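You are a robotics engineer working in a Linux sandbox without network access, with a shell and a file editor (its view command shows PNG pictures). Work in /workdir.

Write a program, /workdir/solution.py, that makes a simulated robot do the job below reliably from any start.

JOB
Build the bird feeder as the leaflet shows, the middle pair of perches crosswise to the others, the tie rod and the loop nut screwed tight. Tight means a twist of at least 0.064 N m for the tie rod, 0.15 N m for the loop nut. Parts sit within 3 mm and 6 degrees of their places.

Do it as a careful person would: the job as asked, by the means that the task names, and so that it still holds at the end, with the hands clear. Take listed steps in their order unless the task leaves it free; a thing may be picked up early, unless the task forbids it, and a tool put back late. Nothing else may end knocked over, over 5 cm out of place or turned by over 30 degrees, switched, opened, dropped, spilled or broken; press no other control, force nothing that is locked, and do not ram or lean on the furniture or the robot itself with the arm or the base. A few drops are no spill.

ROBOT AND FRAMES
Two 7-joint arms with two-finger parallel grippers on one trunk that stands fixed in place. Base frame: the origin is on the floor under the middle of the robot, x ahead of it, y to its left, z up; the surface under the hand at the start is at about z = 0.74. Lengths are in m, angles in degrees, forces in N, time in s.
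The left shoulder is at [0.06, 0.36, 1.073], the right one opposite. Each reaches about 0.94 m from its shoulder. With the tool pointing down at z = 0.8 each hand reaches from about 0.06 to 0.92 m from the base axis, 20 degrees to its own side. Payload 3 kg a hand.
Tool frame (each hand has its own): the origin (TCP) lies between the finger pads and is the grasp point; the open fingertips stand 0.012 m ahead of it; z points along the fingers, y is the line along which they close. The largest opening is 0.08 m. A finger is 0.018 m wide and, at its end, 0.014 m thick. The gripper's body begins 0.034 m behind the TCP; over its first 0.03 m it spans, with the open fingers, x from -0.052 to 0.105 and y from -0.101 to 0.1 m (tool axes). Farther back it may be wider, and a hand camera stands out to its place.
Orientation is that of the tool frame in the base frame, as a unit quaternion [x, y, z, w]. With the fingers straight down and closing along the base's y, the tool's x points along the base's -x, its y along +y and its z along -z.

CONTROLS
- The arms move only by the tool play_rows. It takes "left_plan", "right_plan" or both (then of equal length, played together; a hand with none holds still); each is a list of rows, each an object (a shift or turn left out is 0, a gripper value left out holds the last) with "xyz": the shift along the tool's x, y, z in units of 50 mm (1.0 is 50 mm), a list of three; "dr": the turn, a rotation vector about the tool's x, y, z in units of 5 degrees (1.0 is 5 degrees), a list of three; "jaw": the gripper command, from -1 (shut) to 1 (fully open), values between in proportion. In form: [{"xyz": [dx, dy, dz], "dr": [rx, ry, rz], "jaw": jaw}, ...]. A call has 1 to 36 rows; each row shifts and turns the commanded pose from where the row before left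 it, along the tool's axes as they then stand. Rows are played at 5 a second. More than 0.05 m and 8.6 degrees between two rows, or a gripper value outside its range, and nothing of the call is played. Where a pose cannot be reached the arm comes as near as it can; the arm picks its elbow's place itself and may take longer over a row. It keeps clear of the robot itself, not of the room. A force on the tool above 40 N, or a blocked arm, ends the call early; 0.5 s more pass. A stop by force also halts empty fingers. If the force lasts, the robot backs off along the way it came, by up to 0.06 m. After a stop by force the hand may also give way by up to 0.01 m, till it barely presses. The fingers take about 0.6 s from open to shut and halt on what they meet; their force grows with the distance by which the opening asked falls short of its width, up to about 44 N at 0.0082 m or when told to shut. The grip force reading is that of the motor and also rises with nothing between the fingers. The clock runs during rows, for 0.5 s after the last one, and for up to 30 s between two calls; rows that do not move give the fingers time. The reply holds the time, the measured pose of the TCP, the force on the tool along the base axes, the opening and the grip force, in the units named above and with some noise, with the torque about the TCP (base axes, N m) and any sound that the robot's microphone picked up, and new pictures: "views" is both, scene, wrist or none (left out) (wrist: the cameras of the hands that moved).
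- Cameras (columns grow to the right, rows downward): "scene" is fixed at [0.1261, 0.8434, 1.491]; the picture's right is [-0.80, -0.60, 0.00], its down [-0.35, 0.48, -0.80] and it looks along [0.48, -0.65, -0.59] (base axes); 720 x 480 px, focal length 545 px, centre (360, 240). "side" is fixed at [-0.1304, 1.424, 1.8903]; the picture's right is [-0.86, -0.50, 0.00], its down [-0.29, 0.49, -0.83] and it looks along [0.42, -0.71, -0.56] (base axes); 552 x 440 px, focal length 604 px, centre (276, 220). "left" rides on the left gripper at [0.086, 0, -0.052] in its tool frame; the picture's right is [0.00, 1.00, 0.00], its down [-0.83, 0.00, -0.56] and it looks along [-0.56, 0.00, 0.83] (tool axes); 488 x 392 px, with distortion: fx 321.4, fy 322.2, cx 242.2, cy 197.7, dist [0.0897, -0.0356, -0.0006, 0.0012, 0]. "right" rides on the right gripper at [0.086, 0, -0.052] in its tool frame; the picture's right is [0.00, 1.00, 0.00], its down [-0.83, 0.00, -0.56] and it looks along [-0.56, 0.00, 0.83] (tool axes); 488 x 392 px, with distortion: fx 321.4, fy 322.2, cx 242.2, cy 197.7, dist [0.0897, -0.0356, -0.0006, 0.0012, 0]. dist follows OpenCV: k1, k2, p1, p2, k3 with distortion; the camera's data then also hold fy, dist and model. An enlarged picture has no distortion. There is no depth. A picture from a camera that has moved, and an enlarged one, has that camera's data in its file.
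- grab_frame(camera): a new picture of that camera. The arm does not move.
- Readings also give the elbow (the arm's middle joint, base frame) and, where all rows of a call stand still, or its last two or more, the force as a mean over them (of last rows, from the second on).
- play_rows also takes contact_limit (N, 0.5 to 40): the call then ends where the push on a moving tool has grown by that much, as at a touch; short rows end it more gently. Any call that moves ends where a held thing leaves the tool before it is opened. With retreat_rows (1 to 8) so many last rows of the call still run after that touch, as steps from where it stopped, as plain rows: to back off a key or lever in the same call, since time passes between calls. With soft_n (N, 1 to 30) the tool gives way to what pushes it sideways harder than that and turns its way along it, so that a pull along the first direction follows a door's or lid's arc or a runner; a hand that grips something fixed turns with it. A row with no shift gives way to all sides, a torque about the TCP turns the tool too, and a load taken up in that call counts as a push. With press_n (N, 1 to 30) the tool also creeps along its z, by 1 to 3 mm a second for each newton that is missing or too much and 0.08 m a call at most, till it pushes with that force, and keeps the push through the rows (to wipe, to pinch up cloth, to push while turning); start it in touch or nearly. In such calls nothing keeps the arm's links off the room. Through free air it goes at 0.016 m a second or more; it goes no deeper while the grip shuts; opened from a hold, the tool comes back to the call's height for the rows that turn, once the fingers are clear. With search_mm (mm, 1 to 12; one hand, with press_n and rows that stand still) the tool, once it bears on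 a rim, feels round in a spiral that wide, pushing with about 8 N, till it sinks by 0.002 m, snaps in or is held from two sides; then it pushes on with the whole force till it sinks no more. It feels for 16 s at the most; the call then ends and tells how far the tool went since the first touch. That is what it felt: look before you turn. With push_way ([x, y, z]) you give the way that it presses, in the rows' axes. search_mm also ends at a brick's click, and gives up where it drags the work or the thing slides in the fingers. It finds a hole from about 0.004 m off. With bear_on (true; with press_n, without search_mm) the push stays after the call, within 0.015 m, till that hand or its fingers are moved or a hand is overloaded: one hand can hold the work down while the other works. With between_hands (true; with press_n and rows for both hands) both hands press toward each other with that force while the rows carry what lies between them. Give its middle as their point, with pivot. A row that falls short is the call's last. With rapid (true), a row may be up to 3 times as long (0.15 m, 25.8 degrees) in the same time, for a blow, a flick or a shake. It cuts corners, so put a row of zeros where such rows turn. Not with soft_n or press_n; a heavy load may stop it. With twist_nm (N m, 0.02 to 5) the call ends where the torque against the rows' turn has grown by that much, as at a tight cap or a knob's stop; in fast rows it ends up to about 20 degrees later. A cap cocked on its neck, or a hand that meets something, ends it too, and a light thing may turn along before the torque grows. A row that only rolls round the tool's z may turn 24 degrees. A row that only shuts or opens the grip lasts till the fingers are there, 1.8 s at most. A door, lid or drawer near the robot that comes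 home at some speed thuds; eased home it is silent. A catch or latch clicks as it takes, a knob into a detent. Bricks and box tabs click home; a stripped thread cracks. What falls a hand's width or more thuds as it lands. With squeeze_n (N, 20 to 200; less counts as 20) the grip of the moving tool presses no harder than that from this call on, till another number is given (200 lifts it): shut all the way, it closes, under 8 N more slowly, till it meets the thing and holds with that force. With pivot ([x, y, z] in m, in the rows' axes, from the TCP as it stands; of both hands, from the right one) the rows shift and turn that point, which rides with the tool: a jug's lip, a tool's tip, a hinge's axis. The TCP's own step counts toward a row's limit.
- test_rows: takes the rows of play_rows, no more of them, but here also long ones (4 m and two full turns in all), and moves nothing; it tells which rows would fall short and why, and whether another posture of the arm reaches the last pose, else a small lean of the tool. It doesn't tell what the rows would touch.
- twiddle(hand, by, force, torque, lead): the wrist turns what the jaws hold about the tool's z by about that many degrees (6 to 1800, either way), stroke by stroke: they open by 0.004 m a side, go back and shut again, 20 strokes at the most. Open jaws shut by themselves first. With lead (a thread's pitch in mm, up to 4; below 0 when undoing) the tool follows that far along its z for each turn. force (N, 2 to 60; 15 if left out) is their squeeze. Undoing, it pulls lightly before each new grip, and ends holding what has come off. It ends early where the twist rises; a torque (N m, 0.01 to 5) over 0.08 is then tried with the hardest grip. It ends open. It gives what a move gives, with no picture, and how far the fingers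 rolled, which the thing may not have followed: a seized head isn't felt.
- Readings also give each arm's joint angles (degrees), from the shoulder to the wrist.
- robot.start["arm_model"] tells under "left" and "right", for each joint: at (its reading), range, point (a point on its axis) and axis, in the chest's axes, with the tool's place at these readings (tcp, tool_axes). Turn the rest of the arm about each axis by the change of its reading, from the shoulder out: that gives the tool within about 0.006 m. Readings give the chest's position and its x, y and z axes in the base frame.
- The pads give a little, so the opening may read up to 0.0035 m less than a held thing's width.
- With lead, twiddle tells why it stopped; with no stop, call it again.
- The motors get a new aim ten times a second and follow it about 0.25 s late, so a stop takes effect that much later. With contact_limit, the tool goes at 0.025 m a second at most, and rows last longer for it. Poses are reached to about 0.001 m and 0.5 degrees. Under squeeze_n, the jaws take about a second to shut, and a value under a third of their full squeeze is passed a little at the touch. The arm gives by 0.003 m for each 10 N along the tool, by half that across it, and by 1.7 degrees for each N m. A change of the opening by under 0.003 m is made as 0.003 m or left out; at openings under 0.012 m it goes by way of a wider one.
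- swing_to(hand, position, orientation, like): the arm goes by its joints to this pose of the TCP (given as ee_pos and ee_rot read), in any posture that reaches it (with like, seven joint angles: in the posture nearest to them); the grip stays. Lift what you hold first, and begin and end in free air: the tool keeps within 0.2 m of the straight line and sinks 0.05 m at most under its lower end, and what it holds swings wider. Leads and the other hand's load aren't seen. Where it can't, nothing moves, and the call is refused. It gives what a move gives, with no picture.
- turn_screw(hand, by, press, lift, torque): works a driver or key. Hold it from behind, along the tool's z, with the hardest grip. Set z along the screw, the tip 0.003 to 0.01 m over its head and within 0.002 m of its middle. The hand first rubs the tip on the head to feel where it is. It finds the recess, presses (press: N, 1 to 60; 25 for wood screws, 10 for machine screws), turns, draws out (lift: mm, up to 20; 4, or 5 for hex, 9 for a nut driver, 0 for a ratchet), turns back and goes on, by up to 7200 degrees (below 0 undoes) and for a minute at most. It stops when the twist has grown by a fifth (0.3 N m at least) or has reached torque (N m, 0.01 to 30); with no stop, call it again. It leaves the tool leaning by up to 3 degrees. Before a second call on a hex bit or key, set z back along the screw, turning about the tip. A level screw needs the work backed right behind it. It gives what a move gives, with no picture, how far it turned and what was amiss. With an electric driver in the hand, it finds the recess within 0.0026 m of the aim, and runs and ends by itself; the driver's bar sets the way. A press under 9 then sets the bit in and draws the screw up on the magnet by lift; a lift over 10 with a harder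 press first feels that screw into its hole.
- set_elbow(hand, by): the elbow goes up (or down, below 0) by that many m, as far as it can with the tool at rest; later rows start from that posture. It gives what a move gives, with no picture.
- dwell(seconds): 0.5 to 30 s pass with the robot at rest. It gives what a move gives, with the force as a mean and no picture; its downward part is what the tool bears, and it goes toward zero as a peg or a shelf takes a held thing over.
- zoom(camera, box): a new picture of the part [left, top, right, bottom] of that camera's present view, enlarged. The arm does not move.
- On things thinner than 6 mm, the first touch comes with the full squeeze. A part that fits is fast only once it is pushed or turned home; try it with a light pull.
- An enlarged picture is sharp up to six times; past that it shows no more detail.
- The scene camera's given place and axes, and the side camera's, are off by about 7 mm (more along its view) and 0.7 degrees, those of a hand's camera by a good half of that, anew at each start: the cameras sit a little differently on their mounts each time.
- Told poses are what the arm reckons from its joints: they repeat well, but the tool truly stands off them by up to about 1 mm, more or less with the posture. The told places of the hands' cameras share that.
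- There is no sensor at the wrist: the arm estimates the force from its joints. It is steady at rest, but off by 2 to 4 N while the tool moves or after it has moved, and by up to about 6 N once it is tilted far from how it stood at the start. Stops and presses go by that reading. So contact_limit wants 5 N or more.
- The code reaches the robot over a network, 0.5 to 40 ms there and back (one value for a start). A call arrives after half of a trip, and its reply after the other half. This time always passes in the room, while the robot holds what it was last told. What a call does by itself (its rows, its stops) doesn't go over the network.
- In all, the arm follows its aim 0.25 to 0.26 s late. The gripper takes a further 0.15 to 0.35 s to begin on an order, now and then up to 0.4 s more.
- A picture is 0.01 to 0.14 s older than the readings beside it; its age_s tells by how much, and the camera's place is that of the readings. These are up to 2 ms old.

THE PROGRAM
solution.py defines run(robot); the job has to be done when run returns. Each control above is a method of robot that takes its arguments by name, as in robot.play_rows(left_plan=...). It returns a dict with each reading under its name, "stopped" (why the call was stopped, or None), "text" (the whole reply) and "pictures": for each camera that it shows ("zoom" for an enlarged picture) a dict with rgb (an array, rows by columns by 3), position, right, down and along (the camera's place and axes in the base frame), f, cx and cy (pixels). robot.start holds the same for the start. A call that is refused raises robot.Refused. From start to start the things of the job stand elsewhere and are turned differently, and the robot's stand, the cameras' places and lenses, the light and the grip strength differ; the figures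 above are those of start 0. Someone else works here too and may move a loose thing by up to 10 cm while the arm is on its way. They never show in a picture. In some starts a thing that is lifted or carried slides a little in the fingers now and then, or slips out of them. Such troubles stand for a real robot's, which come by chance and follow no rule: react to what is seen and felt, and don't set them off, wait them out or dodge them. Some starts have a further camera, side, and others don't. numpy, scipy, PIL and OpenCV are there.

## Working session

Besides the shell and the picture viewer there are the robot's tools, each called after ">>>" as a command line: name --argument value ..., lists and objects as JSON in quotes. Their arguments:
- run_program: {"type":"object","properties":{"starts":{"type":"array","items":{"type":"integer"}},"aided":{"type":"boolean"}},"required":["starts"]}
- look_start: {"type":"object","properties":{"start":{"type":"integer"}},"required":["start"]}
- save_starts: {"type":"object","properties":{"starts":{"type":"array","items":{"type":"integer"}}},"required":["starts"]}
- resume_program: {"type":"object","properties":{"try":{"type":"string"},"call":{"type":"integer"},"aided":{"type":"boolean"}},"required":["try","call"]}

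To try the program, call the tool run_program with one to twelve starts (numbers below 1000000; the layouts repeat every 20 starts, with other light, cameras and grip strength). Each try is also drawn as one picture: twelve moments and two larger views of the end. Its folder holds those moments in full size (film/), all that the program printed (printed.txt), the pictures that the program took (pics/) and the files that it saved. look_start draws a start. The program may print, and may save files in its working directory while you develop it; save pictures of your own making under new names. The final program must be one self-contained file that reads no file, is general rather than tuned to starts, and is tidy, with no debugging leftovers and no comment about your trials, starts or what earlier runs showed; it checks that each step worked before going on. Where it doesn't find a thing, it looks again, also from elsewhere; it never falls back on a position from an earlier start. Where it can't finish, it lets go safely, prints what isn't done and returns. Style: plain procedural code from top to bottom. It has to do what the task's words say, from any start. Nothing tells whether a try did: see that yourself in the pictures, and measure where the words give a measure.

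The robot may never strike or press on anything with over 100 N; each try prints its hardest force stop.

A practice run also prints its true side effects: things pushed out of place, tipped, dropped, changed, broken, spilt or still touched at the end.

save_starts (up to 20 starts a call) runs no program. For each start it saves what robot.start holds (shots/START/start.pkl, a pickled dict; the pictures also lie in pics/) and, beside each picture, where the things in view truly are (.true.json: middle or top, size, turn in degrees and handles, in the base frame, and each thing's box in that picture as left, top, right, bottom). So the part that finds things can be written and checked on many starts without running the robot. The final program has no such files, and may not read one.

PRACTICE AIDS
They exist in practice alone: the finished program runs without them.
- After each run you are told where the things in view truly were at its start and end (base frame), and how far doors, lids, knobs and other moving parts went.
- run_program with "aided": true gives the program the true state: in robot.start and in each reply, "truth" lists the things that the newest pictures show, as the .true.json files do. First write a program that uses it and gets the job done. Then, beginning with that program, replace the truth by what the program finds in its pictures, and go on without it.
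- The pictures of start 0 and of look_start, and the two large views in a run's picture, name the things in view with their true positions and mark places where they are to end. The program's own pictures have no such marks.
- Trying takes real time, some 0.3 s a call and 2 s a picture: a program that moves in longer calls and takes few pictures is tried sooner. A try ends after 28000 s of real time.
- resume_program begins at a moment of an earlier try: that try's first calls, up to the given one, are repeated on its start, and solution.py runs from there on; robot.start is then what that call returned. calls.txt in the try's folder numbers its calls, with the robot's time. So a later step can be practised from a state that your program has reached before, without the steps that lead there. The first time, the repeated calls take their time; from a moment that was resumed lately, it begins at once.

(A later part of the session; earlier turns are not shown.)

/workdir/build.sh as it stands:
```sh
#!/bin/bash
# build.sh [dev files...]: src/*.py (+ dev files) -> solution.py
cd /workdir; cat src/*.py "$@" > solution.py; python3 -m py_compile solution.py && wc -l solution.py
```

```bash
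cd /workdir && cat src/80_build.py
```

```text
# ---------------------------------------------------------------- building the feeder

def step(kind, support, *places):
    """A step of the leaflet: a part, the kind of part that it goes on, and its possible places on that."""
    return {"kind": kind, "support": support, "places": places}


PERCH = step("perch", "block", *(half @ shift(38 * MM, 0, 12 * MM) for half in quarters(2)))
TIER = [PERCH, PERCH, step("tube", "block", shift(z=33 * MM))]
CROSSWISE = step("block", "tube", shift(z=45 * MM) @ turn("z", 90))
LEAFLET = [step("rod", "dish", shift(z=ROD_FOOT)), step("cone", "dish", shift(z=20 * MM)),
           step("block", "dish", *(shift(z=15 * MM) @ quarter for quarter in quarters(4)[:2])), *TIER,
           CROSSWISE, *TIER, CROSSWISE, *TIER,
           step("roof", "tube", shift(z=45 * MM)), step("nut", "roof", shift(z=40 * MM))]
# How far over its seat a part first meets what it goes on.
ENTRIES = {"cone": 0.0, "block": 5 * MM, "perch": 11 * MM, "tube": 5 * MM, "roof": 5 * MM, **THREADS}
ATTEMPTS = 12
DROOP = 4           # degrees by which a perch hangs in its loose socket
ROLL = 300          # degrees of the wrist's range that a stroke takes
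LEAN = 3 * MM       # how far the hand is sent past a part that it leans on; the arm's give makes 10 N of that


def last_built(kind):
    return max((thing for thing in built_things() if thing["kind"] == kind), key=lambda thing: thing["pose"][2, 3])


def open_places(step):
    """The step's places, on its support, that no part has taken yet."""
    taken = [thing["pose"][:3, 3] for thing in built_things() if thing["kind"] == step["kind"]]
    return [place for place in step["places"]
            if all(np.linalg.norm((last_built(step["support"])["pose"] @ place)[:3, 3] - point) > 0.02 for point in taken)]


def upright(place):
    return shift(*place[:3, 3]) @ turn("z", heading(place))


def seat_of(step, place):
    return upright(last_built(step["support"])["pose"]) @ place


def rise_for(kind, place):
    """How far over its seat a part is brought first: clear of its socket, or of the tie rod's top."""
    return 0.05 if kind in ("rod", "perch") else TABLE + ROD_TOP + 0.025 - place[2, 3]


def ways_to_fit(step, hand, grips, margin=0.002):
    def path_to(place, grip):
        path = approach(place, grip)
        return [shift(z=share * rise_for(step["kind"], place)) @ path[-1] for share in (1, 0.6)] + path

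    places = open_places(step)
    ways = find_ways(hand, step["kind"], [seat_of(step, place) for place in places], grips, surroundings(), path_to, margin)
    return [{**way, "seat": inverse(seat_of(step, np.eye(4))) @ way["place"], "label": places[way["number"]]} for way in ways]


def spin(degrees):
    """A clockwise turn about the feeder's axis."""
    middle = last_built("dish")["pose"][:3, 3]
    return shift(*middle) @ turn("z", -degrees) @ shift(*-middle)


def fitting_options(step, hand):
    """For each grip the easiest way to fit a part, and the angle that the feeder has to be turned by first."""
    ways, grips = [], FITTING[step["kind"]]
    for angle in {"rod": (0,), "perch": range(0, 181, 30)}.get(step["kind"], (0, 45)):
        move_things(built_things(), spin(angle))
        ways += [{**way, "angle": angle, "cost": way["cost"] + 1.2 * (angle > 0)}
                 for way in ways_to_fit(step, hand, grips) if way["troubles"] < 2]
        move_things(built_things(), spin(-angle))
        grips = [grip for grip in grips if not any(way["grip"] is grip and way["cost"] < 1.8 for way in ways)]
    return best_of_each_grip(sorted(ways, key=cost_of))


def fit_feeder(view, guess, low, high):
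    """The dish's pose near a guess, turned by low to high degrees, in which a view shows the feeder, and the share."""
    feeder, dish, fits = built_things(), last_built("dish")["pose"], []
    telltales = [thing for thing in feeder if thing["kind"] in ("block", "perch")] or feeder
    for yaw in range(-(-low // 8) * 8, high + 1, 8):
        start = guess @ turn("z", yaw)
        move_things(feeder, start @ inverse(dish))
        motion, share = measure([view], feeder, start, (5, 5, 0.5, 0.1, 0.1, 3), 10)
        move_things(feeder, motion)
        fits.append((level(motion @ start), (share + share_shown([view], telltales)) / 2 - 0.0003 * abs(yaw)))
        move_things(feeder, dish @ inverse(motion @ start))
    return max(fits, key=lambda fit: fit[1])


def move_feeder(place, share):
    if share < SEEN:
        raise Hitch("the feeder isn't where it was seen")
    move_things(built_things(), place @ inverse(last_built("dish")["pose"]))


def sight_feeder(robot, hand, low=0, high=0):
    view = photograph(robot, hand, corners_of(built_things()))
    move_feeder(*fit_feeder(view, last_built("dish")["pose"], low, high))


def locate_feeder(robot):
    """Finds where the feeder stands, in case it was moved; gives two views of it."""
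    views = []
    top = corners_of([thing for thing in built_things() if thing["kind"] != "rod"])[:, 2].max()
    for degrees in (96, 0):
        dish = last_built("dish")["pose"]
        point = np.append(dish[:2, 3], top - 0.02)
        hand = look_at(robot, free_hands(point), point, (0.3, 0.38), (0, 15), away_from=views)
        view = photograph(robot, hand)
        fits = [fit_feeder(view, dish, -degrees, degrees)]
        if fits[0][1] < 0.55:
            unknown = covered(view, [thing for thing in loose_things() if COLOURS[thing["kind"]] != "green"])
            reach = int(0.13 * view["f"] / project(view, point)[1])
            fits.append(fit_feeder(view, match_outline(view, "dish", dish, unknown, reach)[1], -96, 96))
        move_feeder(*max(fits, key=lambda fit: fit[1]))
        views.append(view)
    return views


def rolling(degrees, pace=24, axis=UP):
    """Rows that turn the tool about its z, or another axis, by pace degrees each; above 0 is the way that tightens."""
    count = int(abs(degrees) / pace) + 1
    return [{"dr": (axis * degrees / count / 5).tolist()}] * count


def advancing(distance):
    return [{"xyz": [0, 0, float(distance) / 0.05]}]


def room_to_roll(hand, joints=None):
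    """How many degrees the wrist can still turn the way that tightens."""
    joints = posture(hand) if joints is None else joints
    tools, axes, _ = chain(hand, joints[None])
    low, high = STATE["arm", hand]["limits"][6]
    return np.degrees(high - joints[6] if axes[0, 6] @ tools[0, :3, 2] > 0 else joints[6] - low)


def with_most_roll(ways):
    """Of the easy ways, the one that leaves the wrist most room to turn."""
    return min(ways, key=lambda way: 0.3 * way["cost"] - room_to_roll(way["hand"], way["posture"]) / 100)


def turn_feeder(robot, degrees):
    """Turns the feeder by its tie rod, the way that tightens the rod, with its weight taken off the table."""
    rod, grip = last_built("rod"), FITTING["rod"][0]
    ways = [way for hand in free_hands(rod["pose"][:3, 3]) for way in ways_to_take(rod, hand, [grip])]
    if not ways:
        raise Hitch("no hand reaches the tie rod's top")
    hand = min(ways, key=cost_of)["hand"]
    set_opening(robot, hand, grip["opening"])
    travel(robot, hand, min(ways, key=cost_of)["posture"])
    play(robot, hand, rolling(min(0, room_to_roll(hand) - degrees - 10)))
    sight_feeder(robot, hand)
    path = approach(shift(*rod["pose"][:3, 3]) @ turn("z", heading(tool_pose(hand)) - heading(grip["pose"])), grip)
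    STATE["way out", hand] = [path[1], path[0]]
    if not (glide(robot, hand, path[1], 0.012) and feel_to(robot, hand, path[-1])):
        raise Hitch("the hand can't get to the tie rod")
    settle(robot, hand, path[-1], 0.0004)
    shut(robot, hand, 200)
    play(robot, hand, advancing(-LEAN) + rolling(degrees, 10) + advancing(LEAN))
    set_opening(robot, hand, grip["opening"])
    move_things(built_things(), spin(degrees))
    STATE["way out", hand] = [shift(z=0.075) @ tool_pose(hand)]
    way_out(robot, hand)
    sight_feeder(robot, hand, -8, degrees)


def fetch(robot, step):
    """Gets a part for a step into a hand that can fit it; gives that hand."""
    kind, fits = step["kind"], None
    for _ in range(12):
        fits = fits or {hand: fitting_options(step, hand) for hand in HANDS}
        fitters = {hand: [way["grip"] for way in ways] for hand, ways in fits.items() if ways}
        if not fitters:
            raise Hitch(f"no hand reaches the place of the {kind}")
        things, plans = find(robot, kind), []
        things = [thing for thing in things if thing.get("misplaced")] or things
        for thing in things:
            doubt = 0 if thing.get("views") else 1.5 - thing["score"]
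            plans += [(way["cost"] + fit["cost"] + doubt, thing, way, fit) for hand in fitters for fit in fits[hand]
                      for way in ways_to_take(thing, hand, [fit["grip"]])[:1]]
        _, thing, way, fit = min(plans, key=lambda plan: plan[0], default=(0, None, None, None))
        thing = thing or max(things, key=lambda thing: bool(thing.get("views")) + thing["score"])
        if not any(map(thing.get, ("views", "standing", "misplaced"))):
            look_closely(robot, thing)
        elif way and fit["angle"]:
            turn_feeder(robot, fit["angle"])
            fits = None
        elif way:
            take(robot, thing, way)
        else:
            rearrange(robot, thing, fitters)
        if thing.get("hand"):
            return thing["hand"]
    raise Hitch(f"no {kind} can be had in a grip that fits")


def line_up(robot, thing, place, height, pace=0.008):
    """Brings a held part over a place."""
    glide(robot, thing["hand"], shift(z=height) @ place @ inverse(thing["hold"]), pace)


def descend(robot, thing, place, heights):
    """Lowers a held part through some heights (mm) over a place, steering its foot; tells if it met nothing."""
    hand = thing["hand"]
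    for height in heights:
        error = place[:3, 3] + height * MM * UP - thing["pose"][:3, 3]
        if not feel_to(robot, hand, shift(*error) @ tool_pose(hand), 0.002, 8.0):
            return False
    return True


def sight_rod_top(robot, thing):
    """Looks past the held part at the tie rod's top, and gives the place of that."""
    hand, rod = thing["hand"], last_built("rod")
    corners = corners_of([rod])
    top, choices = corners[corners[:, 2] > TABLE + ROD_TOP - 0.02], []
    for offset in [(0, 0, 0)] + [way[:3, 0] * size for way in quarters(8) for size in (0.02, 0.035, 0.05, 0.065, 0.08)]:
        view = view_from(hand, shift(*offset) @ tool_pose(hand))
        screens = np.concatenate([view["screens"], triangles_of([thing]) + offset])
        if inside(view, project(view, top)[0], 15).all() and not hidden(view, top, screens).any():
            slant = np.linalg.norm(unit(top.mean(0) - view["pose"][:3, 3])[:2])
            choices.append((np.linalg.norm(offset) + 0.2 * slant * (thing["kind"] not in ("block", "tube")), offset))
    glide(robot, hand, shift(*min(choices, key=lambda choice: choice[0], default=(0, (0, 0, 0)))[1]) @ tool_pose(hand), 0.012)
    view = photograph(robot, hand, np.concatenate([top, corners_of([thing])]))
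    measure_hold([view], thing)
    tip = shift(*apply(rod["pose"], (0, 0, ROD_TOP - ROD_FOOT)))
    motion, share = measure([photograph(robot, hand, top)], [rod], tip, (3, 3, 0.4, 0.3, 0.3, 0.01), 8)
    if share < SEEN:
        raise Hitch("the tie rod isn't where it was seen")
    return (motion @ tip)[:3, 3]


def sight_seat(robot, thing, step, seat, watcher=None):
    """Measures a held part and what it is to go on in the same pictures; gives the part's place."""
    support = last_built(step["support"])
    corners = corners_of([thing, support])
    corners = corners[np.linalg.norm(corners - thing["pose"][:3, 3], axis=1) < 0.09]
    views = [photograph(robot, thing["hand"], corners)]
    motion, share = measure(views, [support], support["pose"], (2, 2, 0.8, 0.3, 0.3, 2), 6)
    if share < CLEARLY:
        raise Hitch(f"the {support['kind']} isn't where it was seen")
    move_things(built_things(), upright(motion @ support["pose"]) @ inverse(support["pose"]))
    if watcher:
        views.append(view_on(robot, watcher, support, corners))
    measure_hold(views + ([photograph(robot, thing["hand"])] if thing["kind"] == "rod" else []), thing)
    return seat_of(step, seat)


def thread_on(robot, thing, place):
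    """Lowers a held part over the tie rod's top; the cone and the roof fit closely there."""
    kind, top = thing["kind"], place.copy()
    top[:2, 3] = sight_rod_top(robot, thing)[:2]
    top[2, 3] = TABLE + ROD_TOP - 5 * MM * (kind == "roof")
    line_up(robot, thing, top, 0.018)
    STATE["way out", thing["hand"]] = [shift(z=0.01) @ tool_pose(thing["hand"])]
    if kind in ("cone", "roof"):
        for offset in [np.eye(4)] + [quarter @ shift(0.8 * MM) @ inverse(quarter) for quarter in quarters(4)]:
            if descend(robot, thing, offset @ top, (12, 7, 3, 0, -4, -9, -12, -14, -17, -22)):
                break
            line_up(robot, thing, top, 0.018)
        else:
            raise Hitch(f"the {kind} doesn't go over the tie rod")
    return top


def check_way_down(thing, place):
    """Raises a hitch if the hand's body or the arm would touch something, with a part held as it is now."""
    hand, tree = thing["hand"], surroundings()
    tools = np.array([shift(z=height) @ place @ inverse(thing["hold"])
                      for height in np.linspace(thing["pose"][2, 3] - place[2, 3], 0, 6)])
    postures, reached = solve(hand, tools, [posture(hand)] * len(tools))
    body = [(frame, half - MM) for frame, half in hand_boxes(gap(hand))[6:]]
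    if not reached.all() or arm_room(hand, postures, tree).min() < 0.002 or hand_room(tools, body, tree).min() <= 0:
        raise Hitch(f"the {thing['kind']} has moved in the fingers, and leaves the arm no room")


def set_down(robot, thing, step, way, watcher):
    """Lines a held part up with what it goes on, lowers it into its seat and lets go."""
    hand, kind = thing["hand"], thing["kind"]
    place, entry = seat_of(step, way["seat"]), ENTRIES[kind] / MM
    hover = place @ shift(5 * MM * (kind == "perch"))
    check_way_down(thing, place)
    if not feel_to(robot, hand, shift(z=(entry + 14) * MM) @ hover @ inverse(thing["hold"]), 0.01, 12.0):
        raise Hitch(f"the {kind} has met something on its way down")
    for _ in range(3 * (kind not in ("cone", "roof"))):
        place = sight_seat(robot, thing, step, way["seat"], watcher)
        distance, angle = difference(shift(z=(entry + 12) * MM) @ place, thing["pose"])
        check_way_down(thing, place)
        line_up(robot, thing, place, (entry + 11) * MM)
        if distance < 0.003 and angle < 2:
            break
    descend(robot, thing, place, (entry + 8, entry + 5, entry + 2.5, entry + 0.5, max(entry - 3, 1), 0))
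    if thing["pose"][2, 3] - place[2, 3] > 0.003:
        raise Hitch(f"the {kind} doesn't go into its seat")
    release(robot, hand)
    STATE["astray"] = True
    STATE["way out", hand] = approach(tool_pose(hand), {"pose": np.eye(4)})[1::-1]
    way_out(robot, hand)


def misfit(thing, place):
    """How far a part is from a place, and by what angle, whichever way round it is."""
    distance, angle = min((difference(thing["pose"], place @ way) for way in SYMMETRIES[thing["kind"]]),
                          key=lambda error: error[0] + error[1] * MM)
    return distance, lean_of(thing["pose"]) if thing["kind"] in ("rod", "cone", "nut") else angle


def is_seated(views, thing, step):
    """Measures a part at its place, and what it stands on; tells whether it sits as it should."""
    kind, support = thing["kind"], last_built(step["support"])
    motion, share = measure(views, [support], support["pose"], (1, 1, 1, 2, 2, 1), 4)
    if share > 0.45 and difference(motion @ support["pose"], support["pose"])[1] > 3.5:
        return False
    seat = min((seat_of(step, label) for label in open_places(step)), key=lambda place: sum(misfit(thing, place)))
    seat = seat @ turn("y", DROOP * (kind == "perch"))
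    if kind == "nut":
        seat = seat @ turn("z", heading(thing["pose"]) - heading(seat))
    fits = []
    for guess, doubt in ((seat, 0.0), (thing["pose"], 0.03)):
        thing["pose"] = guess
        motion, share = measure(views, [thing], guess, (1, 1, 2, 2, 2, 0.01 if kind in ("rod", "cone") else 2), 6)
        fits.append((share - doubt, motion @ guess))
    share, thing["pose"] = max(fits, key=lambda fit: fit[0])
    distance, angle = misfit(thing, seat)
    return share > SEEN and distance < 0.0025 and angle < 4


def check_seat(robot, thing, step, hands):
    """Looks whether a part sits right, from where some hands are and, if it doesn't seem so, from other sides too."""
    support, views = last_built(step["support"]), []
    for count in range(3):
        if count or not hands:
            point = middle_of(thing["kind"], thing["pose"])
            sides = (135, 165, 195, 225, 255, 105) if thing["kind"] == "perch" else range(0, 360, 30)
            hands = [look_at(robot, free_hands(point), point, (0.22, 0.3), (0, 15, 30),
                             np.add(sides, heading(thing["pose"])), views)]
        views += [view_on(robot, hand, support, corners_of([thing, support])) for hand in hands]
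        if is_seated(views, thing, step):
            return True
    thing["views"] = views
    return False


def stroke(robot, hand, degrees, pace, lean=LEAN, axis=UP, **options):
    """Turns a gripped part the way that tightens, leaning on it; gives the degrees that it has turned by."""
    room = room_to_roll(hand)
    play(robot, hand, advancing(lean + PITCH * degrees / 360))
    if not play(robot, hand, rolling(degrees, pace, axis), **options)["stopped"]:
        play(robot, hand, advancing(-lean))
    check_grip(hand)
    return room - room_to_roll(hand)


def regrasp(robot, hand, thing, seat, degrees):
    """Centres the open fingers on a part that stands in its thread over a seat, rolls them back and grips it."""
    grip, height = thing["grip"], max(thing["to turn"], 0) / 360 * PITCH
    centred = shift(*seat + height * UP) @ turn("z", heading(tool_pose(hand)) - heading(grip["pose"])) @ grip["pose"]
    settle(robot, hand, centred, 0.0008)
    if degrees > 0:
        play(robot, hand, rolling(-degrees))
    grasp(robot, hand, thing, grip)


def turns_along(robot, hand, lean):
    """Gives a gripped part a short pull; tells whether its twist has turned the whole feeder on the table."""
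    sight_feeder(robot, hand, -96, 88)
    before = last_built("dish")["pose"]
    stroke(robot, hand, 24, 3, lean)
    sight_feeder(robot, hand, -24, 0)
    return difference(before, last_built("dish")["pose"])[1] > 6


def has_caught(robot, thing, step):
    """Lifts a part a little, and sees whether what it is screwed to comes along."""
    hand, support = thing["hand"], last_built(step["support"])
    low, lifts = tool_pose(hand)[2, 3], 0
    while tool_pose(hand)[2, 3] - low < 0.005 and lifts < 7:
        play(robot, hand, advancing(-0.003))
        lifts += 1
    view = photograph(robot, hand, corners_of([support]))
    play(robot, hand, advancing(0.003) * lifts)
    motion, share = measure([view], [support], support["pose"], (3, 3, 6, 1.5, 1.5, 5), 10)
    return share < SEEN or (motion @ support["pose"])[2, 3] - support["pose"][2, 3] > 0.0028


def start_thread(robot, thing, step, way):
    """Sets a held part on the mouth of its thread, gives it its first turn and lets go."""
    hand, kind = thing["hand"], thing["kind"]
    place, entry = seat_of(step, way["seat"]), THREADS[kind] / MM
    for _ in range(4):
        if kind == "nut":
            place[:2, 3] = thread_on(robot, thing, place)[:2, 3]
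        else:
            line_up(robot, thing, place, (entry + 12) * MM)
            place = sight_seat(robot, thing, step, way["seat"])
        descend(robot, thing, place, entry + np.array([9, 6, 4, 2, 0.5, -1.5, -3.5, -5.5, -7.5, -10]))
        degrees, axis = min(room_to_roll(hand) - 5, 290), -thing["hold"][:3, 2]
        pivot = (thing["hold"] @ thing["grip"]["pose"])[:3, 3].tolist()
        thing["to turn"] = THREADS[kind] / PITCH * 360 - degrees
        stroke(robot, hand, degrees, 8.3, axis=axis, pivot=pivot)
        if has_caught(robot, thing, step):
            release(robot, hand)
            STATE["way out", hand] = [shift(z=0.075) @ tool_pose(hand)]
            return
        play(robot, hand, rolling(-degrees, 8.3, axis) + advancing(-0.015), pivot=pivot)
        del thing["to turn"]
    raise Hitch(f"the {kind}'s thread doesn't catch")


def screw_rod(robot, hand, rod, seat):
    """Runs the tie rod down in long strokes, and tightens it; tells whether it is tight."""
    while rod["to turn"] > 1.5 * ROLL:
        regrasp(robot, hand, rod, seat, ROLL + 5 - room_to_roll(hand))
        rod["to turn"] -= stroke(robot, hand, ROLL, 20)
        release(robot, hand)
    note(robot.twiddle(hand=hand, by=rod["to turn"] + 400, force=15, torque=0.1, lead=PITCH / MM))
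    rod["to turn"] = 0
    regrasp(robot, hand, rod, seat, 60 - room_to_roll(hand))
    stroke(robot, hand, 18, 3, twist_nm=0.18)
    tight = turns_along(robot, hand, 0.0)
    release(robot, hand)
    return tight


def screw_nut(robot, hand, nut, seat):
    """Runs the loop nut down in half turns, and tightens it; tells whether it is tight."""
    tight = False
    while not tight and nut["to turn"] > -900:
        regrasp(robot, hand, nut, seat, 180 * (room_to_roll(hand) < 135))
        tight = nut["to turn"] < 540 and turns_along(robot, hand, 1.5 * LEAN)
        if not tight:
            degrees = min(room_to_roll(hand) - 5, 200)
            nut["to turn"] -= stroke(robot, hand, degrees, 12, 1.5 * LEAN, twist_nm=0.28) + 20
        release(robot, hand)
    nut["to turn"] = 0
    return tight


def bring(robot, step):
    """Fetches a step's part, unless a hand has it, and brings it over its place; gives the part and its way."""
    kind = step["kind"]
    hand = next(filter(held_by, HANDS), None) or fetch(robot, step)
    thing = held_by(hand)
    measure_hold([photograph(robot, hand, corners_of([thing]))], thing)
    ways = [way for way in ways_to_fit(step, hand, [present_grip(thing)], 0.0005) if way["troubles"] < 2]
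    if not ways:
        put_down(robot, hand)
        raise Hitch(f"the {kind} can't be fitted as it was held")
    way = with_most_roll(ways) if kind in THREADS else ways[0]
    STATE["troubles"].append((hand, way["place"] @ way["grip"]["pose"]))
    travel(robot, hand, way["posture"])
    STATE["way out", hand] = [tool_pose(hand)]
    return thing, way


def screw_part(robot, step):
    """Starts a step's part in its thread, unless it stands there already, and screws it tight."""
    kind = step["kind"]
    thing = next((thing for thing in things_of(kind) if "to turn" in thing), None)
    if thing:
        ways = [way for hand in HANDS for way in ways_to_take(thing, hand, FITTING[kind])]
        if not ways or not reach_for(robot, thing, way := with_most_roll(ways)):
            raise Hitch(f"no hand gets at the {kind} to tighten it")
        thing["grip"] = way["grip"]
    else:
        thing, way = bring(robot, step)
        start_thread(robot, thing, step, way)
    foot = np.append((thing["pose"] @ thing["grip"]["pose"])[:2, 3], seat_of(step, step["places"][0])[2, 3])
    tight = (screw_rod if kind == "rod" else screw_nut)(robot, way["hand"], thing, foot)
    way_out(robot, way["hand"])
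    if not tight:
        raise Hitch(f"the {kind} doesn't get tight")
    seat = seat_of(step, step["places"][0])
    thing["pose"] = shift(*seat[:3, 3]) @ turn("z", heading(thing["pose"]))
    if not check_seat(robot, thing, step, [way["hand"]]):
        raise Hitch(f"the {kind} doesn't sit right")
    return thing


def set_part(robot, step):
    """Sets a step's part in its seat."""
    thing, way = bring(robot, step)
    watcher = None
    if step["kind"] == "perch":
        watcher = post_watcher(robot, thing, way["place"])
    else:
        thread_on(robot, thing, way["place"])
    set_down(robot, thing, step, way, watcher)
    if not check_seat(robot, thing, step, [hand for hand in HANDS if hand in (way["hand"], watcher)]):
        forget(thing)
        raise Hitch(f"the {step['kind']} doesn't sit right")
    return thing


# ---------------------------------------------------------------- putting things right after a hitch

def back_out(robot, hand):
    """Takes a hand out from among the things; a part that stands in its thread is left there."""
    if "to turn" in (held_by(hand) or ()):
        release(robot, hand)
        STATE["way out", hand] = [shift(z=0.075) @ tool_pose(hand)]
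    way_out(robot, hand)


def part_at_place(views, step):
    """The part that some views show in or near one of a step's open places, if they show one."""
    kind, best = step["kind"], {"score": 0.5}
    span = {"block": 180, "tube": 90, "roof": 90, "nut": 180}.get(kind, 1)
    for label in open_places(step)[:2 if kind == "perch" else 1]:
        for yaw in range(0, span, 15):
            for height in {0.0, ENTRIES[kind] / 2, ENTRIES[kind]}:
                thing = {"kind": kind, "pose": seat_of(step, label) @ shift(z=height) @ turn("z", yaw)}
                spread = (1, 1, 2, 0.5, 0.5, 5) if kind in THREADS else (4, 4, 2, 5, 5, 6)
                motion, share = measure(views, [thing], thing["pose"], spread, 10)
                if share - height > best["score"]:
                    best = {"kind": kind, "pose": motion @ thing["pose"], "score": share - height, "views": views}
    return best if "pose" in best else None


def recover(robot, step):
    """Backs the hands out and looks at everything anew; gives the step's part if that turns out to be in place."""
    kind = step["kind"]
    for hand in HANDS:
        back_out(robot, hand)
    for thing in STATE["things"]:
        thing["views"] = []
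    for thing in things_of(kind):
        if not thing.get("hand") and ("to turn" in thing or thing.get("standing") or thing.get("misplaced")):
            forget(thing)
            STATE["astray"] = True
    if not STATE["astray"]:
        locate_feeder(robot)
        return None
    if not things_of("rod"):
        expect_rod_in_stand()
    STATE["shunned"] = [{"kind": kind, "pose": seat_of(step, place)} for place in open_places(step)]
    views = locate_feeder(robot)
    thing = part_at_place(views, step)
    STATE["shunned"] = []
    if thing is None:
        for view in views:
            update_things(view)
        search(robot)
    elif kind in THREADS:
        left = thing["pose"][2, 3] - seat_of(step, step["places"][0])[2, 3]
        STATE["things"].append({**thing, "to turn": max(left / PITCH * 360, 0), "standing": True})
    else:
        STATE["things"].append(thing)
        if check_seat(robot, thing, step, []):
            return thing
        thing.update({"misplaced": True, "on rod": kind != "perch"})
    STATE["astray"] = False
    return None


def count_as_built(thing):
    """Notes a part as built in; once all of its kind are, what else was taken for one is dropped."""
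    kind = thing["kind"]
    STATE["things"].append({"kind": kind, "pose": upright(thing["pose"]), "built": True})
    complete = sum(part["kind"] == kind for part in built_things()) == NUMBERS[kind]
    for part in things_of(kind):
        if part is thing or complete and not part.get("built"):
            forget(part)
    STATE["astray"] = False


def carry_out(robot, step):
    """Does a step of the leaflet, trying again after each hitch."""
    for thing in STATE["things"]:
        thing["views"] = []
    for attempt in range(ATTEMPTS):
        try:
            thing = recover(robot, step) if attempt else None
            thing = thing or (screw_part if step["kind"] in THREADS else set_part)(robot, step)
        except Hitch as hitch:
            print(f"Fitting the {step['kind']}: {hitch}.")
        else:
            count_as_built(thing)
            return
    raise Hitch(f"the {step['kind']} can't be fitted")


def let_go(robot):
    """Leaves the hands empty and clear."""
    for hand in HANDS:
        try:
            back_out(robot, hand)
            if held_by(hand):
                put_down(robot, hand)
            park(robot, hand)
        except Hitch as hitch:
            print(f"The {hand} hand stays where it is: {hitch}.")


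def run(robot):
    begin(robot)
    steps = list(LEAFLET)
    try:
        survey(robot)
        while steps:
            carry_out(robot, steps[0])
            steps.pop(0)
        print("The feeder is built.")
    except Hitch as hitch:
        print(f"Stopped, as {hitch}. Not fitted: {', '.join(step['kind'] for step in steps)}.")
    let_go(robot)
```

```bash
cd /workdir && ./build.sh tail.py && cat lg.sh
```

```text
2428 solution.py
#!/bin/bash
# lg.sh RUN [from-pattern] : compact log
f=/workdir/runs/$1/log.txt
awk -v p="${2:-.}" '$0~p{on=1} on' $f | grep -v -E '^\s+(~|\^|File|r = f|fit\(|return )|^    [a-z_]+.*\(|^$|    fit ' | sed -e 's/the force on the tool changed by as much as was asked.*/TOUCH/' -e 's/play_rows stopped in //' | cut -c1-${3:-170}
```

>>> run_program --starts '[34,35,36,37,38,39]' --aided true

```text
start 34: the program ran to its end; ended at 1145 s after 624 calls; force stops 0; side effects: none; picture: runs/028_start34/film.png
truly, at the start (base frame, m): feeder dish middle [0.411, 0.108, 0.75], turned -90.0 degrees; seed cone middle [0.459, 0.414, 0.754], turned 23.0 degrees; port block middle [0.228, 0.089, 0.759], turned -67.0 degrees; perch middle [0.448, -0.018, 0.746], turned -158.0 degrees; perch middle [0.484, -0.134, 0.761], turned -172.0 degrees; seed tube middle [0.34, 0.417, 0.765], turned 127.0 degrees; port block middle [0.399, 0.267, 0.759], turned -115.0 degrees; perch middle [0.489, -0.17, 0.761], turned -172.0 degrees; perch middle [0.494, -0.206, 0.761], turned -172.0 degrees; seed tube middle [0.299, 0.276, 0.765], turned -51.0 degrees; port block middle [0.368, 0.572, 0.759], turned 119.0 degrees; perch middle [0.499, -0.241, 0.761], turned -172.0 degrees; perch middle [0.504, -0.277, 0.761], turned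 -172.0 degrees; seed tube middle [0.617, 0.424, 0.765], turned -155.0 degrees; feeder roof middle [0.315, -0.104, 0.76], turned 30.0 degrees; tie rod middle [0.533, -0.32, 0.888], turned -82.0 degrees
truly, at the end (base frame, m): feeder dish middle [0.409, 0.112, 0.75], turned 129.0 degrees; seed cone middle [0.41, 0.112, 0.774], turned 136.0 degrees; port block middle [0.253, 0.003, 0.759], turned -66.0 degrees; perch middle [0.448, -0.018, 0.746], turned -158.0 degrees; perch middle [0.371, 0.159, 0.765], turned 129.0 degrees; seed tube middle [0.41, 0.11, 0.891], turned 129.0 degrees; port block middle [0.41, 0.111, 0.852], turned -141.0 degrees; perch middle [0.362, 0.073, 0.843], turned -141.0 degrees; perch middle [0.495, -0.202, 0.761], turned -176.0 degrees; seed tube middle [0.299, 0.276, 0.765], turned -51.0 degrees; port block middle [0.41, 0.112, 0.774], turned -51.0 degrees; perch middle [0.448, 0.064, 0.765], turned -51.0 degrees; perch middle [0.457, 0.149, 0.843], turned 39.0 degrees; seed tube middle [0.41, 0.112, 0.813], turned 39.0 degrees; feeder roof middle [0.315, -0.104, 0.76], turned 30.0 degrees; tie rod middle [0.409, 0.112, 0.896], turned -51.0 degrees

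start 35: the program ran to its end; ended at 1588 s after 986 calls; force stops 0; side effects: none; picture: runs/028_start35/film.png
truly, at the start (base frame, m): feeder dish middle [0.609, 0.019, 0.75], turned 86.0 degrees; seed cone middle [0.698, 0.275, 0.754], turned -3.0 degrees; port block middle [0.43, -0.129, 0.759], turned -47.0 degrees; perch middle [0.392, 0.042, 0.746], turned 60.0 degrees; perch middle [0.793, -0.085, 0.746], turned -88.0 degrees; seed tube middle [0.409, 0.556, 0.765], turned 115.0 degrees; port block middle [0.395, 0.295, 0.759], turned 111.0 degrees; perch middle [0.538, -0.215, 0.746], turned 123.0 degrees; perch middle [0.629, -0.228, 0.761], turned 174.0 degrees; seed tube middle [0.541, 0.156, 0.765], turned 43.0 degrees; port block middle [0.632, 0.476, 0.759], turned 16.0 degrees; perch middle [0.625, -0.264, 0.761], turned 174.0 degrees; perch middle [0.723, -0.392, 0.746], turned 113.0 degrees; seed tube middle [0.659, 0.146, 0.765], turned -94.0 degrees; feeder roof middle [0.426, -0.292, 0.76], turned 60.0 degrees; tie rod middle [0.638, -0.349, 0.888], turned -96.0 degrees
truly, at the end (base frame, m): feeder dish middle [0.614, 0.019, 0.75], turned -168.0 degrees; seed cone middle [0.613, 0.019, 0.774], turned -96.0 degrees; port block middle [0.614, 0.019, 0.93], turned 11.0 degrees; perch middle [0.673, 0.033, 0.765], turned 13.0 degrees; perch middle [0.554, 0.006, 0.765], turned -167.0 degrees; seed tube middle [0.613, 0.019, 0.813], turned 12.0 degrees; port block middle [0.613, 0.019, 0.852], turned 101.0 degrees; perch middle [0.625, -0.04, 0.843], turned -79.0 degrees; perch middle [0.601, 0.079, 0.843], turned 101.0 degrees; seed tube middle [0.613, 0.019, 0.891], turned -79.0 degrees; port block middle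 [0.613, 0.019, 0.774], turned -167.0 degrees; perch middle [0.554, 0.007, 0.921], turned -169.0 degrees; perch middle [0.673, 0.03, 0.921], turned 11.0 degrees; seed tube middle [0.614, 0.019, 0.969], turned -169.0 degrees; feeder roof middle [0.614, 0.019, 1.009], turned 101.0 degrees; tie rod middle [0.614, 0.019, 0.896], turned -138.0 degrees

start 36: the program ran to its end; ended at 387 s after 183 calls; force stops 0; side effects: none; picture: runs/028_start36/film.png
truly, at the start (base frame, m): feeder dish middle [0.618, 0.103, 0.75], turned -92.0 degrees; seed cone middle [0.493, 0.46, 0.754], turned 15.0 degrees; port block middle [0.461, 0.082, 0.759], turned 144.0 degrees; perch middle [0.809, 0.006, 0.746], turned 36.0 degrees; perch middle [0.63, -0.11, 0.761], turned 170.0 degrees; seed tube middle [0.533, 0.567, 0.765], turned -25.0 degrees; port block middle [0.527, 0.246, 0.759], turned 19.0 degrees; perch middle [0.624, -0.146, 0.761], turned 170.0 degrees; perch middle [0.618, -0.181, 0.761], turned 170.0 degrees; seed tube middle [0.642, 0.514, 0.765], turned 109.0 degrees; port block middle [0.463, 0.378, 0.759], turned -12.0 degrees; perch middle [0.612, -0.217, 0.761], turned 170.0 degrees; perch middle [0.606, -0.252, 0.761], turned 170.0 degrees; seed tube middle [0.613, 0.36, 0.765], turned -1.0 degrees; feeder roof middle [0.475, -0.106, 0.76], turned 114.0 degrees; tie rod middle [0.62, -0.302, 0.888], turned -100.0 degrees
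truly, at the end (base frame, m): feeder dish middle [0.471, 0.403, 0.766], turned -83.0 degrees; seed cone middle [0.472, 0.408, 0.789], turned 133.0 degrees; port block middle [0.461, 0.082, 0.759], turned 144.0 degrees; perch middle [0.809, 0.006, 0.746], turned 36.0 degrees; perch middle [0.63, -0.11, 0.761], turned 170.0 degrees; seed tube middle [0.533, 0.567, 0.765], turned -25.0 degrees; port block middle [0.533, 0.234, 0.759], turned 32.0 degrees; perch middle [0.624, -0.146, 0.761], turned 170.0 degrees; perch middle [0.618, -0.181, 0.761], turned 170.0 degrees; seed tube middle [0.642, 0.514, 0.765], turned 109.0 degrees; port block middle [0.485, 0.291, 0.759], turned -26.0 degrees; perch middle [0.612, -0.217, 0.761], turned 170.0 degrees; perch middle [0.605, -0.252, 0.761], turned 170.0 degrees; seed tube middle [0.613, 0.36, 0.765], turned -1.0 degrees; feeder roof middle [0.475, -0.106, 0.76], turned 114.0 degrees; tie rod middle [0.474, 0.437, 0.908], turned 97.0 degrees

start 37: the program ran to its end; ended at 1478 s after 921 calls; force stops 0; side effects: none; picture: runs/028_start37/film.png
truly, at the start (base frame, m): feeder dish middle [0.421, -0.109, 0.75], turned -177.0 degrees; seed cone middle [0.397, 0.386, 0.754], turned 115.0 degrees; port block middle [0.343, 0.273, 0.759], turned 71.0 degrees; perch middle [0.564, -0.006, 0.746], turned -17.0 degrees; perch middle [0.669, -0.073, 0.761], turned -155.0 degrees; seed tube middle [0.439, 0.177, 0.765], turned -101.0 degrees; port block middle [0.4, 0.081, 0.759], turned -177.0 degrees; perch middle [0.684, -0.105, 0.761], turned -155.0 degrees; perch middle [0.7, -0.138, 0.761], turned -155.0 degrees; seed tube middle [0.653, 0.269, 0.765], turned 2.0 degrees; port block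 middle [0.623, 0.145, 0.759], turned -111.0 degrees; perch middle [0.715, -0.17, 0.761], turned -155.0 degrees; perch middle [0.731, -0.203, 0.761], turned -155.0 degrees; seed tube middle [0.659, 0.429, 0.765], turned 110.0 degrees; feeder roof middle [0.402, -0.307, 0.76], turned -178.0 degrees; tie rod middle [0.771, -0.235, 0.888], turned -65.0 degrees
truly, at the end (base frame, m): feeder dish middle [0.418, -0.112, 0.75], turned -174.0 degrees; seed cone middle [0.418, -0.112, 0.774], turned -149.0 degrees; port block middle [0.419, -0.113, 0.774], turned -174.0 degrees; perch middle [0.478, -0.105, 0.921], turned 7.0 degrees; perch middle [0.358, -0.119, 0.765], turned -174.0 degrees; seed tube middle [0.418, -0.113, 0.969], turned -83.0 degrees; port block middle [0.417, -0.113, 0.93], turned -173.0 degrees; perch middle [0.424, -0.173, 0.843], turned -84.0 degrees; perch middle [0.479, -0.107, 0.765], turned 6.0 degrees; seed tube middle [0.418, -0.113, 0.891], turned -173.0 degrees; port block middle [0.418, -0.113, 0.852], turned -84.0 degrees; perch middle [0.412, -0.052, 0.843], turned 96.0 degrees; perch middle [0.357, -0.121, 0.921], turned -173.0 degrees; seed tube middle [0.418, -0.113, 0.813], turned -174.0 degrees; feeder roof middle [0.418, -0.112, 1.009], turned 98.0 degrees; tie rod middle [0.418, -0.112, 0.896], turned 127.0 degrees

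start 38: the program ran to its end; ended at 1769 s after 1070 calls; force stops 0; side effects: none; picture: runs/028_start38/film.png
truly, at the start (base frame, m): feeder dish middle [0.511, 0.068, 0.75], turned -87.0 degrees; seed cone middle [0.63, 0.46, 0.754], turned 48.0 degrees; port block middle [0.368, 0.003, 0.759], turned -97.0 degrees; perch middle [0.672, -0.053, 0.746], turned 19.0 degrees; perch middle [0.551, -0.128, 0.75], turned -174.0 degrees; seed tube middle [0.4, 0.493, 0.765], turned -127.0 degrees; port block middle [0.367, 0.188, 0.759], turned 113.0 degrees; perch middle [0.622, -0.206, 0.761], turned -179.0 degrees; perch middle [0.622, -0.242, 0.761], turned -179.0 degrees; seed tube middle [0.537, 0.451, 0.765], turned -6.0 degrees; port block middle [0.489, 0.24, 0.759], turned 168.0 degrees; perch middle [0.469, -0.24, 0.746], turned -175.0 degrees; perch middle [0.555, -0.297, 0.746], turned 107.0 degrees; seed tube middle [0.468, 0.35, 0.765], turned -140.0 degrees; feeder roof middle [0.364, -0.144, 0.76], turned 178.0 degrees; tie rod middle [0.647, -0.361, 0.888], turned -89.0 degrees
truly, at the end (base frame, m): feeder dish middle [0.515, 0.066, 0.75], turned 6.0 degrees; seed cone middle [0.516, 0.065, 0.774], turned 130.0 degrees; port block middle [0.516, 0.066, 0.93], turned 6.0 degrees; perch middle [0.576, 0.072, 0.921], turned 6.0 degrees; perch middle [0.522, 0.006, 0.843], turned -84.0 degrees; seed tube middle [0.516, 0.066, 0.891], turned -174.0 degrees; port block middle [0.516, 0.066, 0.852], turned -84.0 degrees; perch middle [0.455, 0.059, 0.765], turned -174.0 degrees; perch middle [0.455, 0.06, 0.921], turned -174.0 degrees; seed tube middle [0.515, 0.066, 0.969], turned 6.0 degrees; port block middle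 [0.516, 0.066, 0.774], turned 6.0 degrees; perch middle [0.576, 0.072, 0.765], turned 6.0 degrees; perch middle [0.509, 0.127, 0.843], turned 96.0 degrees; seed tube middle [0.515, 0.066, 0.813], turned 6.0 degrees; feeder roof middle [0.515, 0.066, 1.009], turned -174.0 degrees; tie rod middle [0.515, 0.066, 0.896], turned -113.0 degrees

start 39: the program ran to its end; ended at 1470 s after 936 calls; force stops 0; side effects: none; picture: runs/028_start39/film.png
truly, at the start (base frame, m): feeder dish middle [0.401, 0.18, 0.75], turned -85.0 degrees; seed cone middle [0.593, 0.454, 0.754], turned -11.0 degrees; port block middle [0.475, 0.498, 0.759], turned -131.0 degrees; perch middle [0.334, 0.059, 0.746], turned 87.0 degrees; perch middle [0.449, -0.004, 0.746], turned 86.0 degrees; seed tube middle [0.674, 0.422, 0.765], turned 90.0 degrees; port block middle [0.507, 0.349, 0.759], turned -26.0 degrees; perch middle [0.653, -0.036, 0.761], turned -180.0 degrees; perch middle [0.653, -0.072, 0.761], turned -180.0 degrees; seed tube middle [0.581, 0.553, 0.765], turned -137.0 degrees; port block middle [0.625, 0.147, 0.759], turned -46.0 degrees; perch middle [0.653, -0.108, 0.761], turned -180.0 degrees; perch middle [0.653, -0.144, 0.761], turned -180.0 degrees; seed tube middle [0.388, 0.615, 0.765], turned -151.0 degrees; feeder roof middle [0.409, -0.34, 0.76], turned -9.0 degrees; tie rod middle [0.676, -0.19, 0.888], turned -90.0 degrees
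truly, at the end (base frame, m): feeder dish middle [0.401, 0.178, 0.75], turned 69.0 degrees; seed cone middle [0.401, 0.178, 0.774], turned 0.0 degrees; port block middle [0.401, 0.178, 0.852], turned 70.0 degrees; perch middle [0.38, 0.121, 0.843], turned -110.0 degrees; perch middle [0.458, 0.158, 0.921], turned -20.0 degrees; seed tube middle [0.4, 0.178, 0.969], turned -110.0 degrees; port block middle [0.4, 0.178, 0.93], turned 160.0 degrees; perch middle [0.344, 0.199, 0.765], turned 160.0 degrees; perch middle [0.458, 0.157, 0.765], turned -20.0 degrees; seed tube middle [0.401, 0.177, 0.813], turned -110.0 degrees; port block middle [0.401, 0.178, 0.774], turned 160.0 degrees; perch middle [0.421, 0.235, 0.843], turned 70.0 degrees; perch middle [0.343, 0.199, 0.921], turned 160.0 degrees; seed tube middle [0.4, 0.178, 0.891], turned -20.0 degrees; feeder roof middle [0.4, 0.179, 1.009], turned 70.0 degrees; tie rod middle [0.401, 0.178, 0.896], turned -80.0 degrees
```

```bash
cd /workdir; for s in 34 35 36 37 38 39; do echo == $s; grep -E "PRINT|turned|turns along|caught" runs/028_start$s/log.txt | cut -c1-170 | uniq -f3 | head -40; done
```

```text
== 34
[124s c71 v23]   caught True
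[224s c120 v25]   turns along True
[303s c172 v34] PRINT Fitting the block: the block isn't where it was seen.
[468s c270 v59]   turned 120 err [0.3 1.2 0. ] lean 0.0/0 yaw -141.7/129.0
[640s c387 v84] PRINT Watching from elsewhere: the left arm finds no clear way
[816s c512 v107] PRINT Fitting the block: the left arm finds no clear way.
[1137s c622 v140] PRINT Stopped, as the block can't be fitted. Not fitted: block, perch, perch, tube, roof, nut.
== 35
[130s c73 v23]   caught True
[234s c124 v25]   turns along True
[278s c154 v31] PRINT Fitting the cone: the cone has moved in the fingers, and leaves the arm no room.
[306s c170 v35] PRINT Fitting the cone: the cone can't be fitted as it was held.
[475s c278 v57] PRINT Fitting the perch: the perch doesn't go into its seat.
[552s c323 v70] PRINT Fitting the perch: the perch can't be fitted as it was held.
[595s c347 v75]   turned 120 err [-0.4 -0.6  0. ] lean 0.0/0 yaw -148.6/-59.0
[618s c358 v77] PRINT Watching from elsewhere: the left arm finds no clear way
[676s c402 v88]   turned 30 err [-0.3 -1.1  0. ] lean 0.0/0 yaw -178.4/-89.0
[932s c579 v129]   turned 60 err [-0.1 -1.1  0. ] lean 0.0/0 yaw 122.3/-149.0
[1063s c665 v149] PRINT Fitting the block: the tie rod isn't where it was seen.
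[1412s c907 v199]   caught True
[1495s c951 v201]   turns along False
[1579s c982 v207]   turns along True
[1584s c985 v208] PRINT The feeder is built.
== 36
[141s c74 v23]   caught True
[242s c122 v25]   turns along True
[295s c156 v31] PRINT Fitting the cone: the cone has met something on its way down.
[306s c160 v32] PRINT Fitting the cone: the feeder isn't where it was seen.
[373s c180 v42] PRINT Stopped, as the cone can't be fitted. Not fitted: cone, block, perch, perch, tube, block, perch, perch, tube, block, perch, perch, tube, roof, nut.
[373s c181 v43] PRINT Going by the last look: the cone doesn't sit in the fingers as it should
[387s c183 v43] PRINT The left hand stays where it is: the cone has slipped out of the fingers.
== 37
[126s c72 v23]   caught True
[234s c128 v25]   turns along True
[439s c260 v51]   turned 60 err [0.4 0.4 0. ] lean 0.0/0 yaw -5.9/84.0
[471s c277 v54] PRINT Fitting the perch: the perch can't be fitted as it was held.
[512s c308 v62] PRINT Fitting the perch: the perch doesn't go into its seat.
[664s c399 v85] PRINT Fitting the block: the fingers have missed the block.
[830s c502 v110]   turned 120 err [1.3 0.5 0. ] lean 0.0/0 yaw -124.5/-35.0
[1110s c699 v154]   turned 120 err [-0.2 -0.2  0. ] lean 0.0/0 yaw 116.2/-155.0
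[1311s c845 v184]   caught True
[1386s c885 v186]   turns along False
[1469s c917 v192]   turns along True
[1476s c920 v193] PRINT The feeder is built.
== 38
[128s c73 v23]   caught True
[228s c121 v25]   turns along True
[324s c182 v36] PRINT Fitting the block: the block has slipped out of the fingers.
[544s c323 v75] PRINT Fitting the tube: the tube has slipped out of the fingers.
[699s c421 v102] PRINT Fitting the perch: the perch has slipped out of the fingers.
[883s c541 v133]   turned 150 err [ 0.1 -0.7  0. ] lean 0.0/0 yaw -100.1/80.0
[1206s c765 v186] PRINT Fitting the tube: the tube has met something on its way down.
[1398s c855 v215] PRINT Fitting the tube: the tube can't be fitted as it was held.
[1437s c873 v220]   turned 45 err [-0.5  0.1  0. ] lean 0.0/0 yaw -144.3/35.0
[1599s c992 v241]   caught True
[1675s c1035 v243]   turns along False
[1760s c1066 v249]   turns along True
[1766s c1069 v250] PRINT The feeder is built.
== 39
[131s c73 v23]   caught True
[231s c123 v25]   turns along True
[433s c249 v48]   turned 30 err [-0.  -0.2  0. ] lean 0.0/0 yaw 47.1/-133.0
[662s c409 v83] PRINT Watching from elsewhere: the left arm finds no clear way
[1029s c673 v141] PRINT Fitting the perch: the perch can't be fitted as it was held.
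[1076s c697 v146]   turned 150 err [-0.5 -0.1  0. ] lean 0.0/0 yaw -101.5/77.0
[1298s c855 v176]   caught True
[1385s c903 v178]   turns along False
[1462s c932 v184]   turns along True
[1467s c935 v185] PRINT The feeder is built.
```

```bash
cd /workdir && ./lg.sh 028_start36 "STEP 1 cone" 200 | head -70; grep -n "    fit " runs/028_start36/log.txt | tail -22
```

```text
[246s c125 v26] STEP 1 cone
[253s c129 v27]   looked cone [('cone', 0.79, 'err [ 0.4 -1.9 -0.9] lean 0.1/0 yaw -0.5/15.0')]
[260s c132 v28]   sharpen left cone err [ 0.4 -0.5  0.3] lean 0.6/0 yaw 164.6/15.0
[266s c136 v28]   grasp left cone 0.0185
[269s c138 v29]   hold err [0.5 0.6 0. ] lean 1.4/1 yaw 165.1/23.0
[277s c142 v30]   hold err [-1.2 -0.4 -0.8] lean 0.3/1 yaw -128.4/89.0
[277s c143 v31]   rod top [0.6183 0.1039 1.04  ] axis [0.6189 0.106 ]
[289s c154 v31]   descend True [ -0.2   0.5 -21.6] [0.2, 0.8, 3.6]
[289s c155 v31]   ! row 13 (left hand): TOUCH
[294s c156 v31]   ! row 2 (left hand): TOUCH
[295s c156 v31] PRINT Fitting the cone: the cone has met something on its way down.
[295s c156 v31] checkpoint h1 cpu 55 real 358
[306s c160 v32] PRINT Fitting the cone: the feeder isn't where it was seen.
[306s c160 v32] checkpoint h2 cpu 61 real 384
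[313s c162 v33] PRINT Fitting the cone: the feeder isn't where it was seen.
[313s c162 v33] checkpoint h3 cpu 67 real 401
[320s c164 v34] PRINT Fitting the cone: the feeder isn't where it was seen.
[320s c164 v34] checkpoint h4 cpu 73 real 418
[327s c166 v35] PRINT Fitting the cone: the feeder isn't where it was seen.
[327s c166 v35] checkpoint h5 cpu 79 real 433
[333s c168 v36] PRINT Fitting the cone: the feeder isn't where it was seen.
[333s c168 v36] checkpoint h6 cpu 85 real 449
[340s c170 v37] PRINT Fitting the cone: the feeder isn't where it was seen.
[340s c170 v37] checkpoint h7 cpu 91 real 465
[346s c172 v38] PRINT Fitting the cone: the feeder isn't where it was seen.
[346s c172 v38] checkpoint h8 cpu 97 real 481
[353s c174 v39] PRINT Fitting the cone: the feeder isn't where it was seen.
[353s c174 v39] checkpoint h9 cpu 103 real 497
[360s c176 v40] PRINT Fitting the cone: the feeder isn't where it was seen.
[360s c176 v40] checkpoint h10 cpu 109 real 512
[366s c178 v41] PRINT Fitting the cone: the feeder isn't where it was seen.
[366s c178 v41] checkpoint h11 cpu 115 real 528
[373s c180 v42] PRINT Fitting the cone: the feeder isn't where it was seen.
[373s c180 v42] PRINT Stopped, as the cone can't be fitted. Not fitted: cone, block, perch, perch, tube, block, perch, perch, tube, block, perch, perch, tube, roof, nut.
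[373s c181 v43] PRINT Going by the last look: the cone doesn't sit in the fingers as it should
[385s c183 v43]   ! swing_to stopped (left hand): the held thing left the tool; the commanded pose is now the measured  
[387s c183 v43] PRINT The left hand stays where it is: the cone has slipped out of the fingers.
[387s c183 v43] checkpoint end cpu 124 real 571
4:[104s c46 v19]     fit rod [19] 0.79 [0. 0. 0.] [ 0.  0. -0.]
7:[114s c52 v20]     fit rod [20] 0.77 [ 0.2 -0.2 -0.1] [-0.1 -0.  -0. ]
9:[120s c56 v21]     fit dish [21] 0.86 [ 1.   0.9 -0.1] [ 0.   0.1 -0.5]
10:[120s c57 v22]     fit rod [21, 22] 0.96 [ 0.5 -0.  -0. ] [-0.2 -0.4 -0. ]
17:[141s c74 v23]     fit dish [23] 0.88 [-1.3  0.5  7.6] [-0.3  0.1 -0.5]
39:[246s c125 v26]     fit dish [26] 0.80 [-0.1 -0.4 -0.3] [ 0.  0. -0.]
40:[246s c125 v26]     fit dish [26] 0.79 [ 0.   0.  -0.1] [ 0.5  0.1 -0.2]
41:[246s c125 v26]     fit rod [26] 0.83 [ 0.2  0.1 -0. ] [ 0.  0. -0.]
42:[246s c125 v26]     fit rod [26] 0.84 [ 0.3 -0.   0. ] [ 0. -0. -0.]
47:[260s c132 v28]     fit cone [27, 28] 0.76 [0.  1.4 1.2] [-0.6 -0.   0.1]
48:[260s c132 v28]     fit cone [28] 0.90 [-0. -0.  0.] [ 0.  0. -0.]
51:[269s c138 v29]     fit cone [29] 0.95 [ 0.4 -0.2  1. ] [-0.1 -0.  -0.5]
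53:[277s c142 v30]     fit cone [30] 0.96 [ 0.5 -0.4  0.9] [ 0.  -0.1 -0.4]
55:[277s c143 v31]     fit rod [31] 0.76 [-0.8 -2.1  0. ] [-0.4 -0.2  0. ]
84:[373s c181 v43]     fit cone [43] 0.04 [-0.2 -0.4 -0.1] [ 0.1 -0.7  0.1]
85:[373s c181 v43]     fit cone [43] 0.13 [ 0.6 -8.3  4.2] [  4.8 -15.9   8.9]
86:[373s c181 v43]     fit cone [43] 0.13 [ 1.  -4.6 -4.3] [ 6.9 10.   7.4]
87:[373s c181 v43]     fit cone [43] 0.06 [ 1.3 -6.1  4.8] [  3.  -10.2   8.5]
88:[373s c181 v43]     fit cone [43] 0.08 [ 0.3 -4.7 -6.7] [ 7.8 11.6  3.8]
89:[373s c181 v43]     fit cone [43] 0.14 [-0.5 -6.9  5.2] [ 4.2  2.5 10.3]
90:[373s c181 v43]     fit cone [43] 0.09 [-0.8 -5.3  0.1] [ 8.4 12.5  0. ]
91:[373s c181 v43]     fit cone [43] 0.15 [ 3.4 -7.8  1.8] [ 3.4 16.4  9. ]
```

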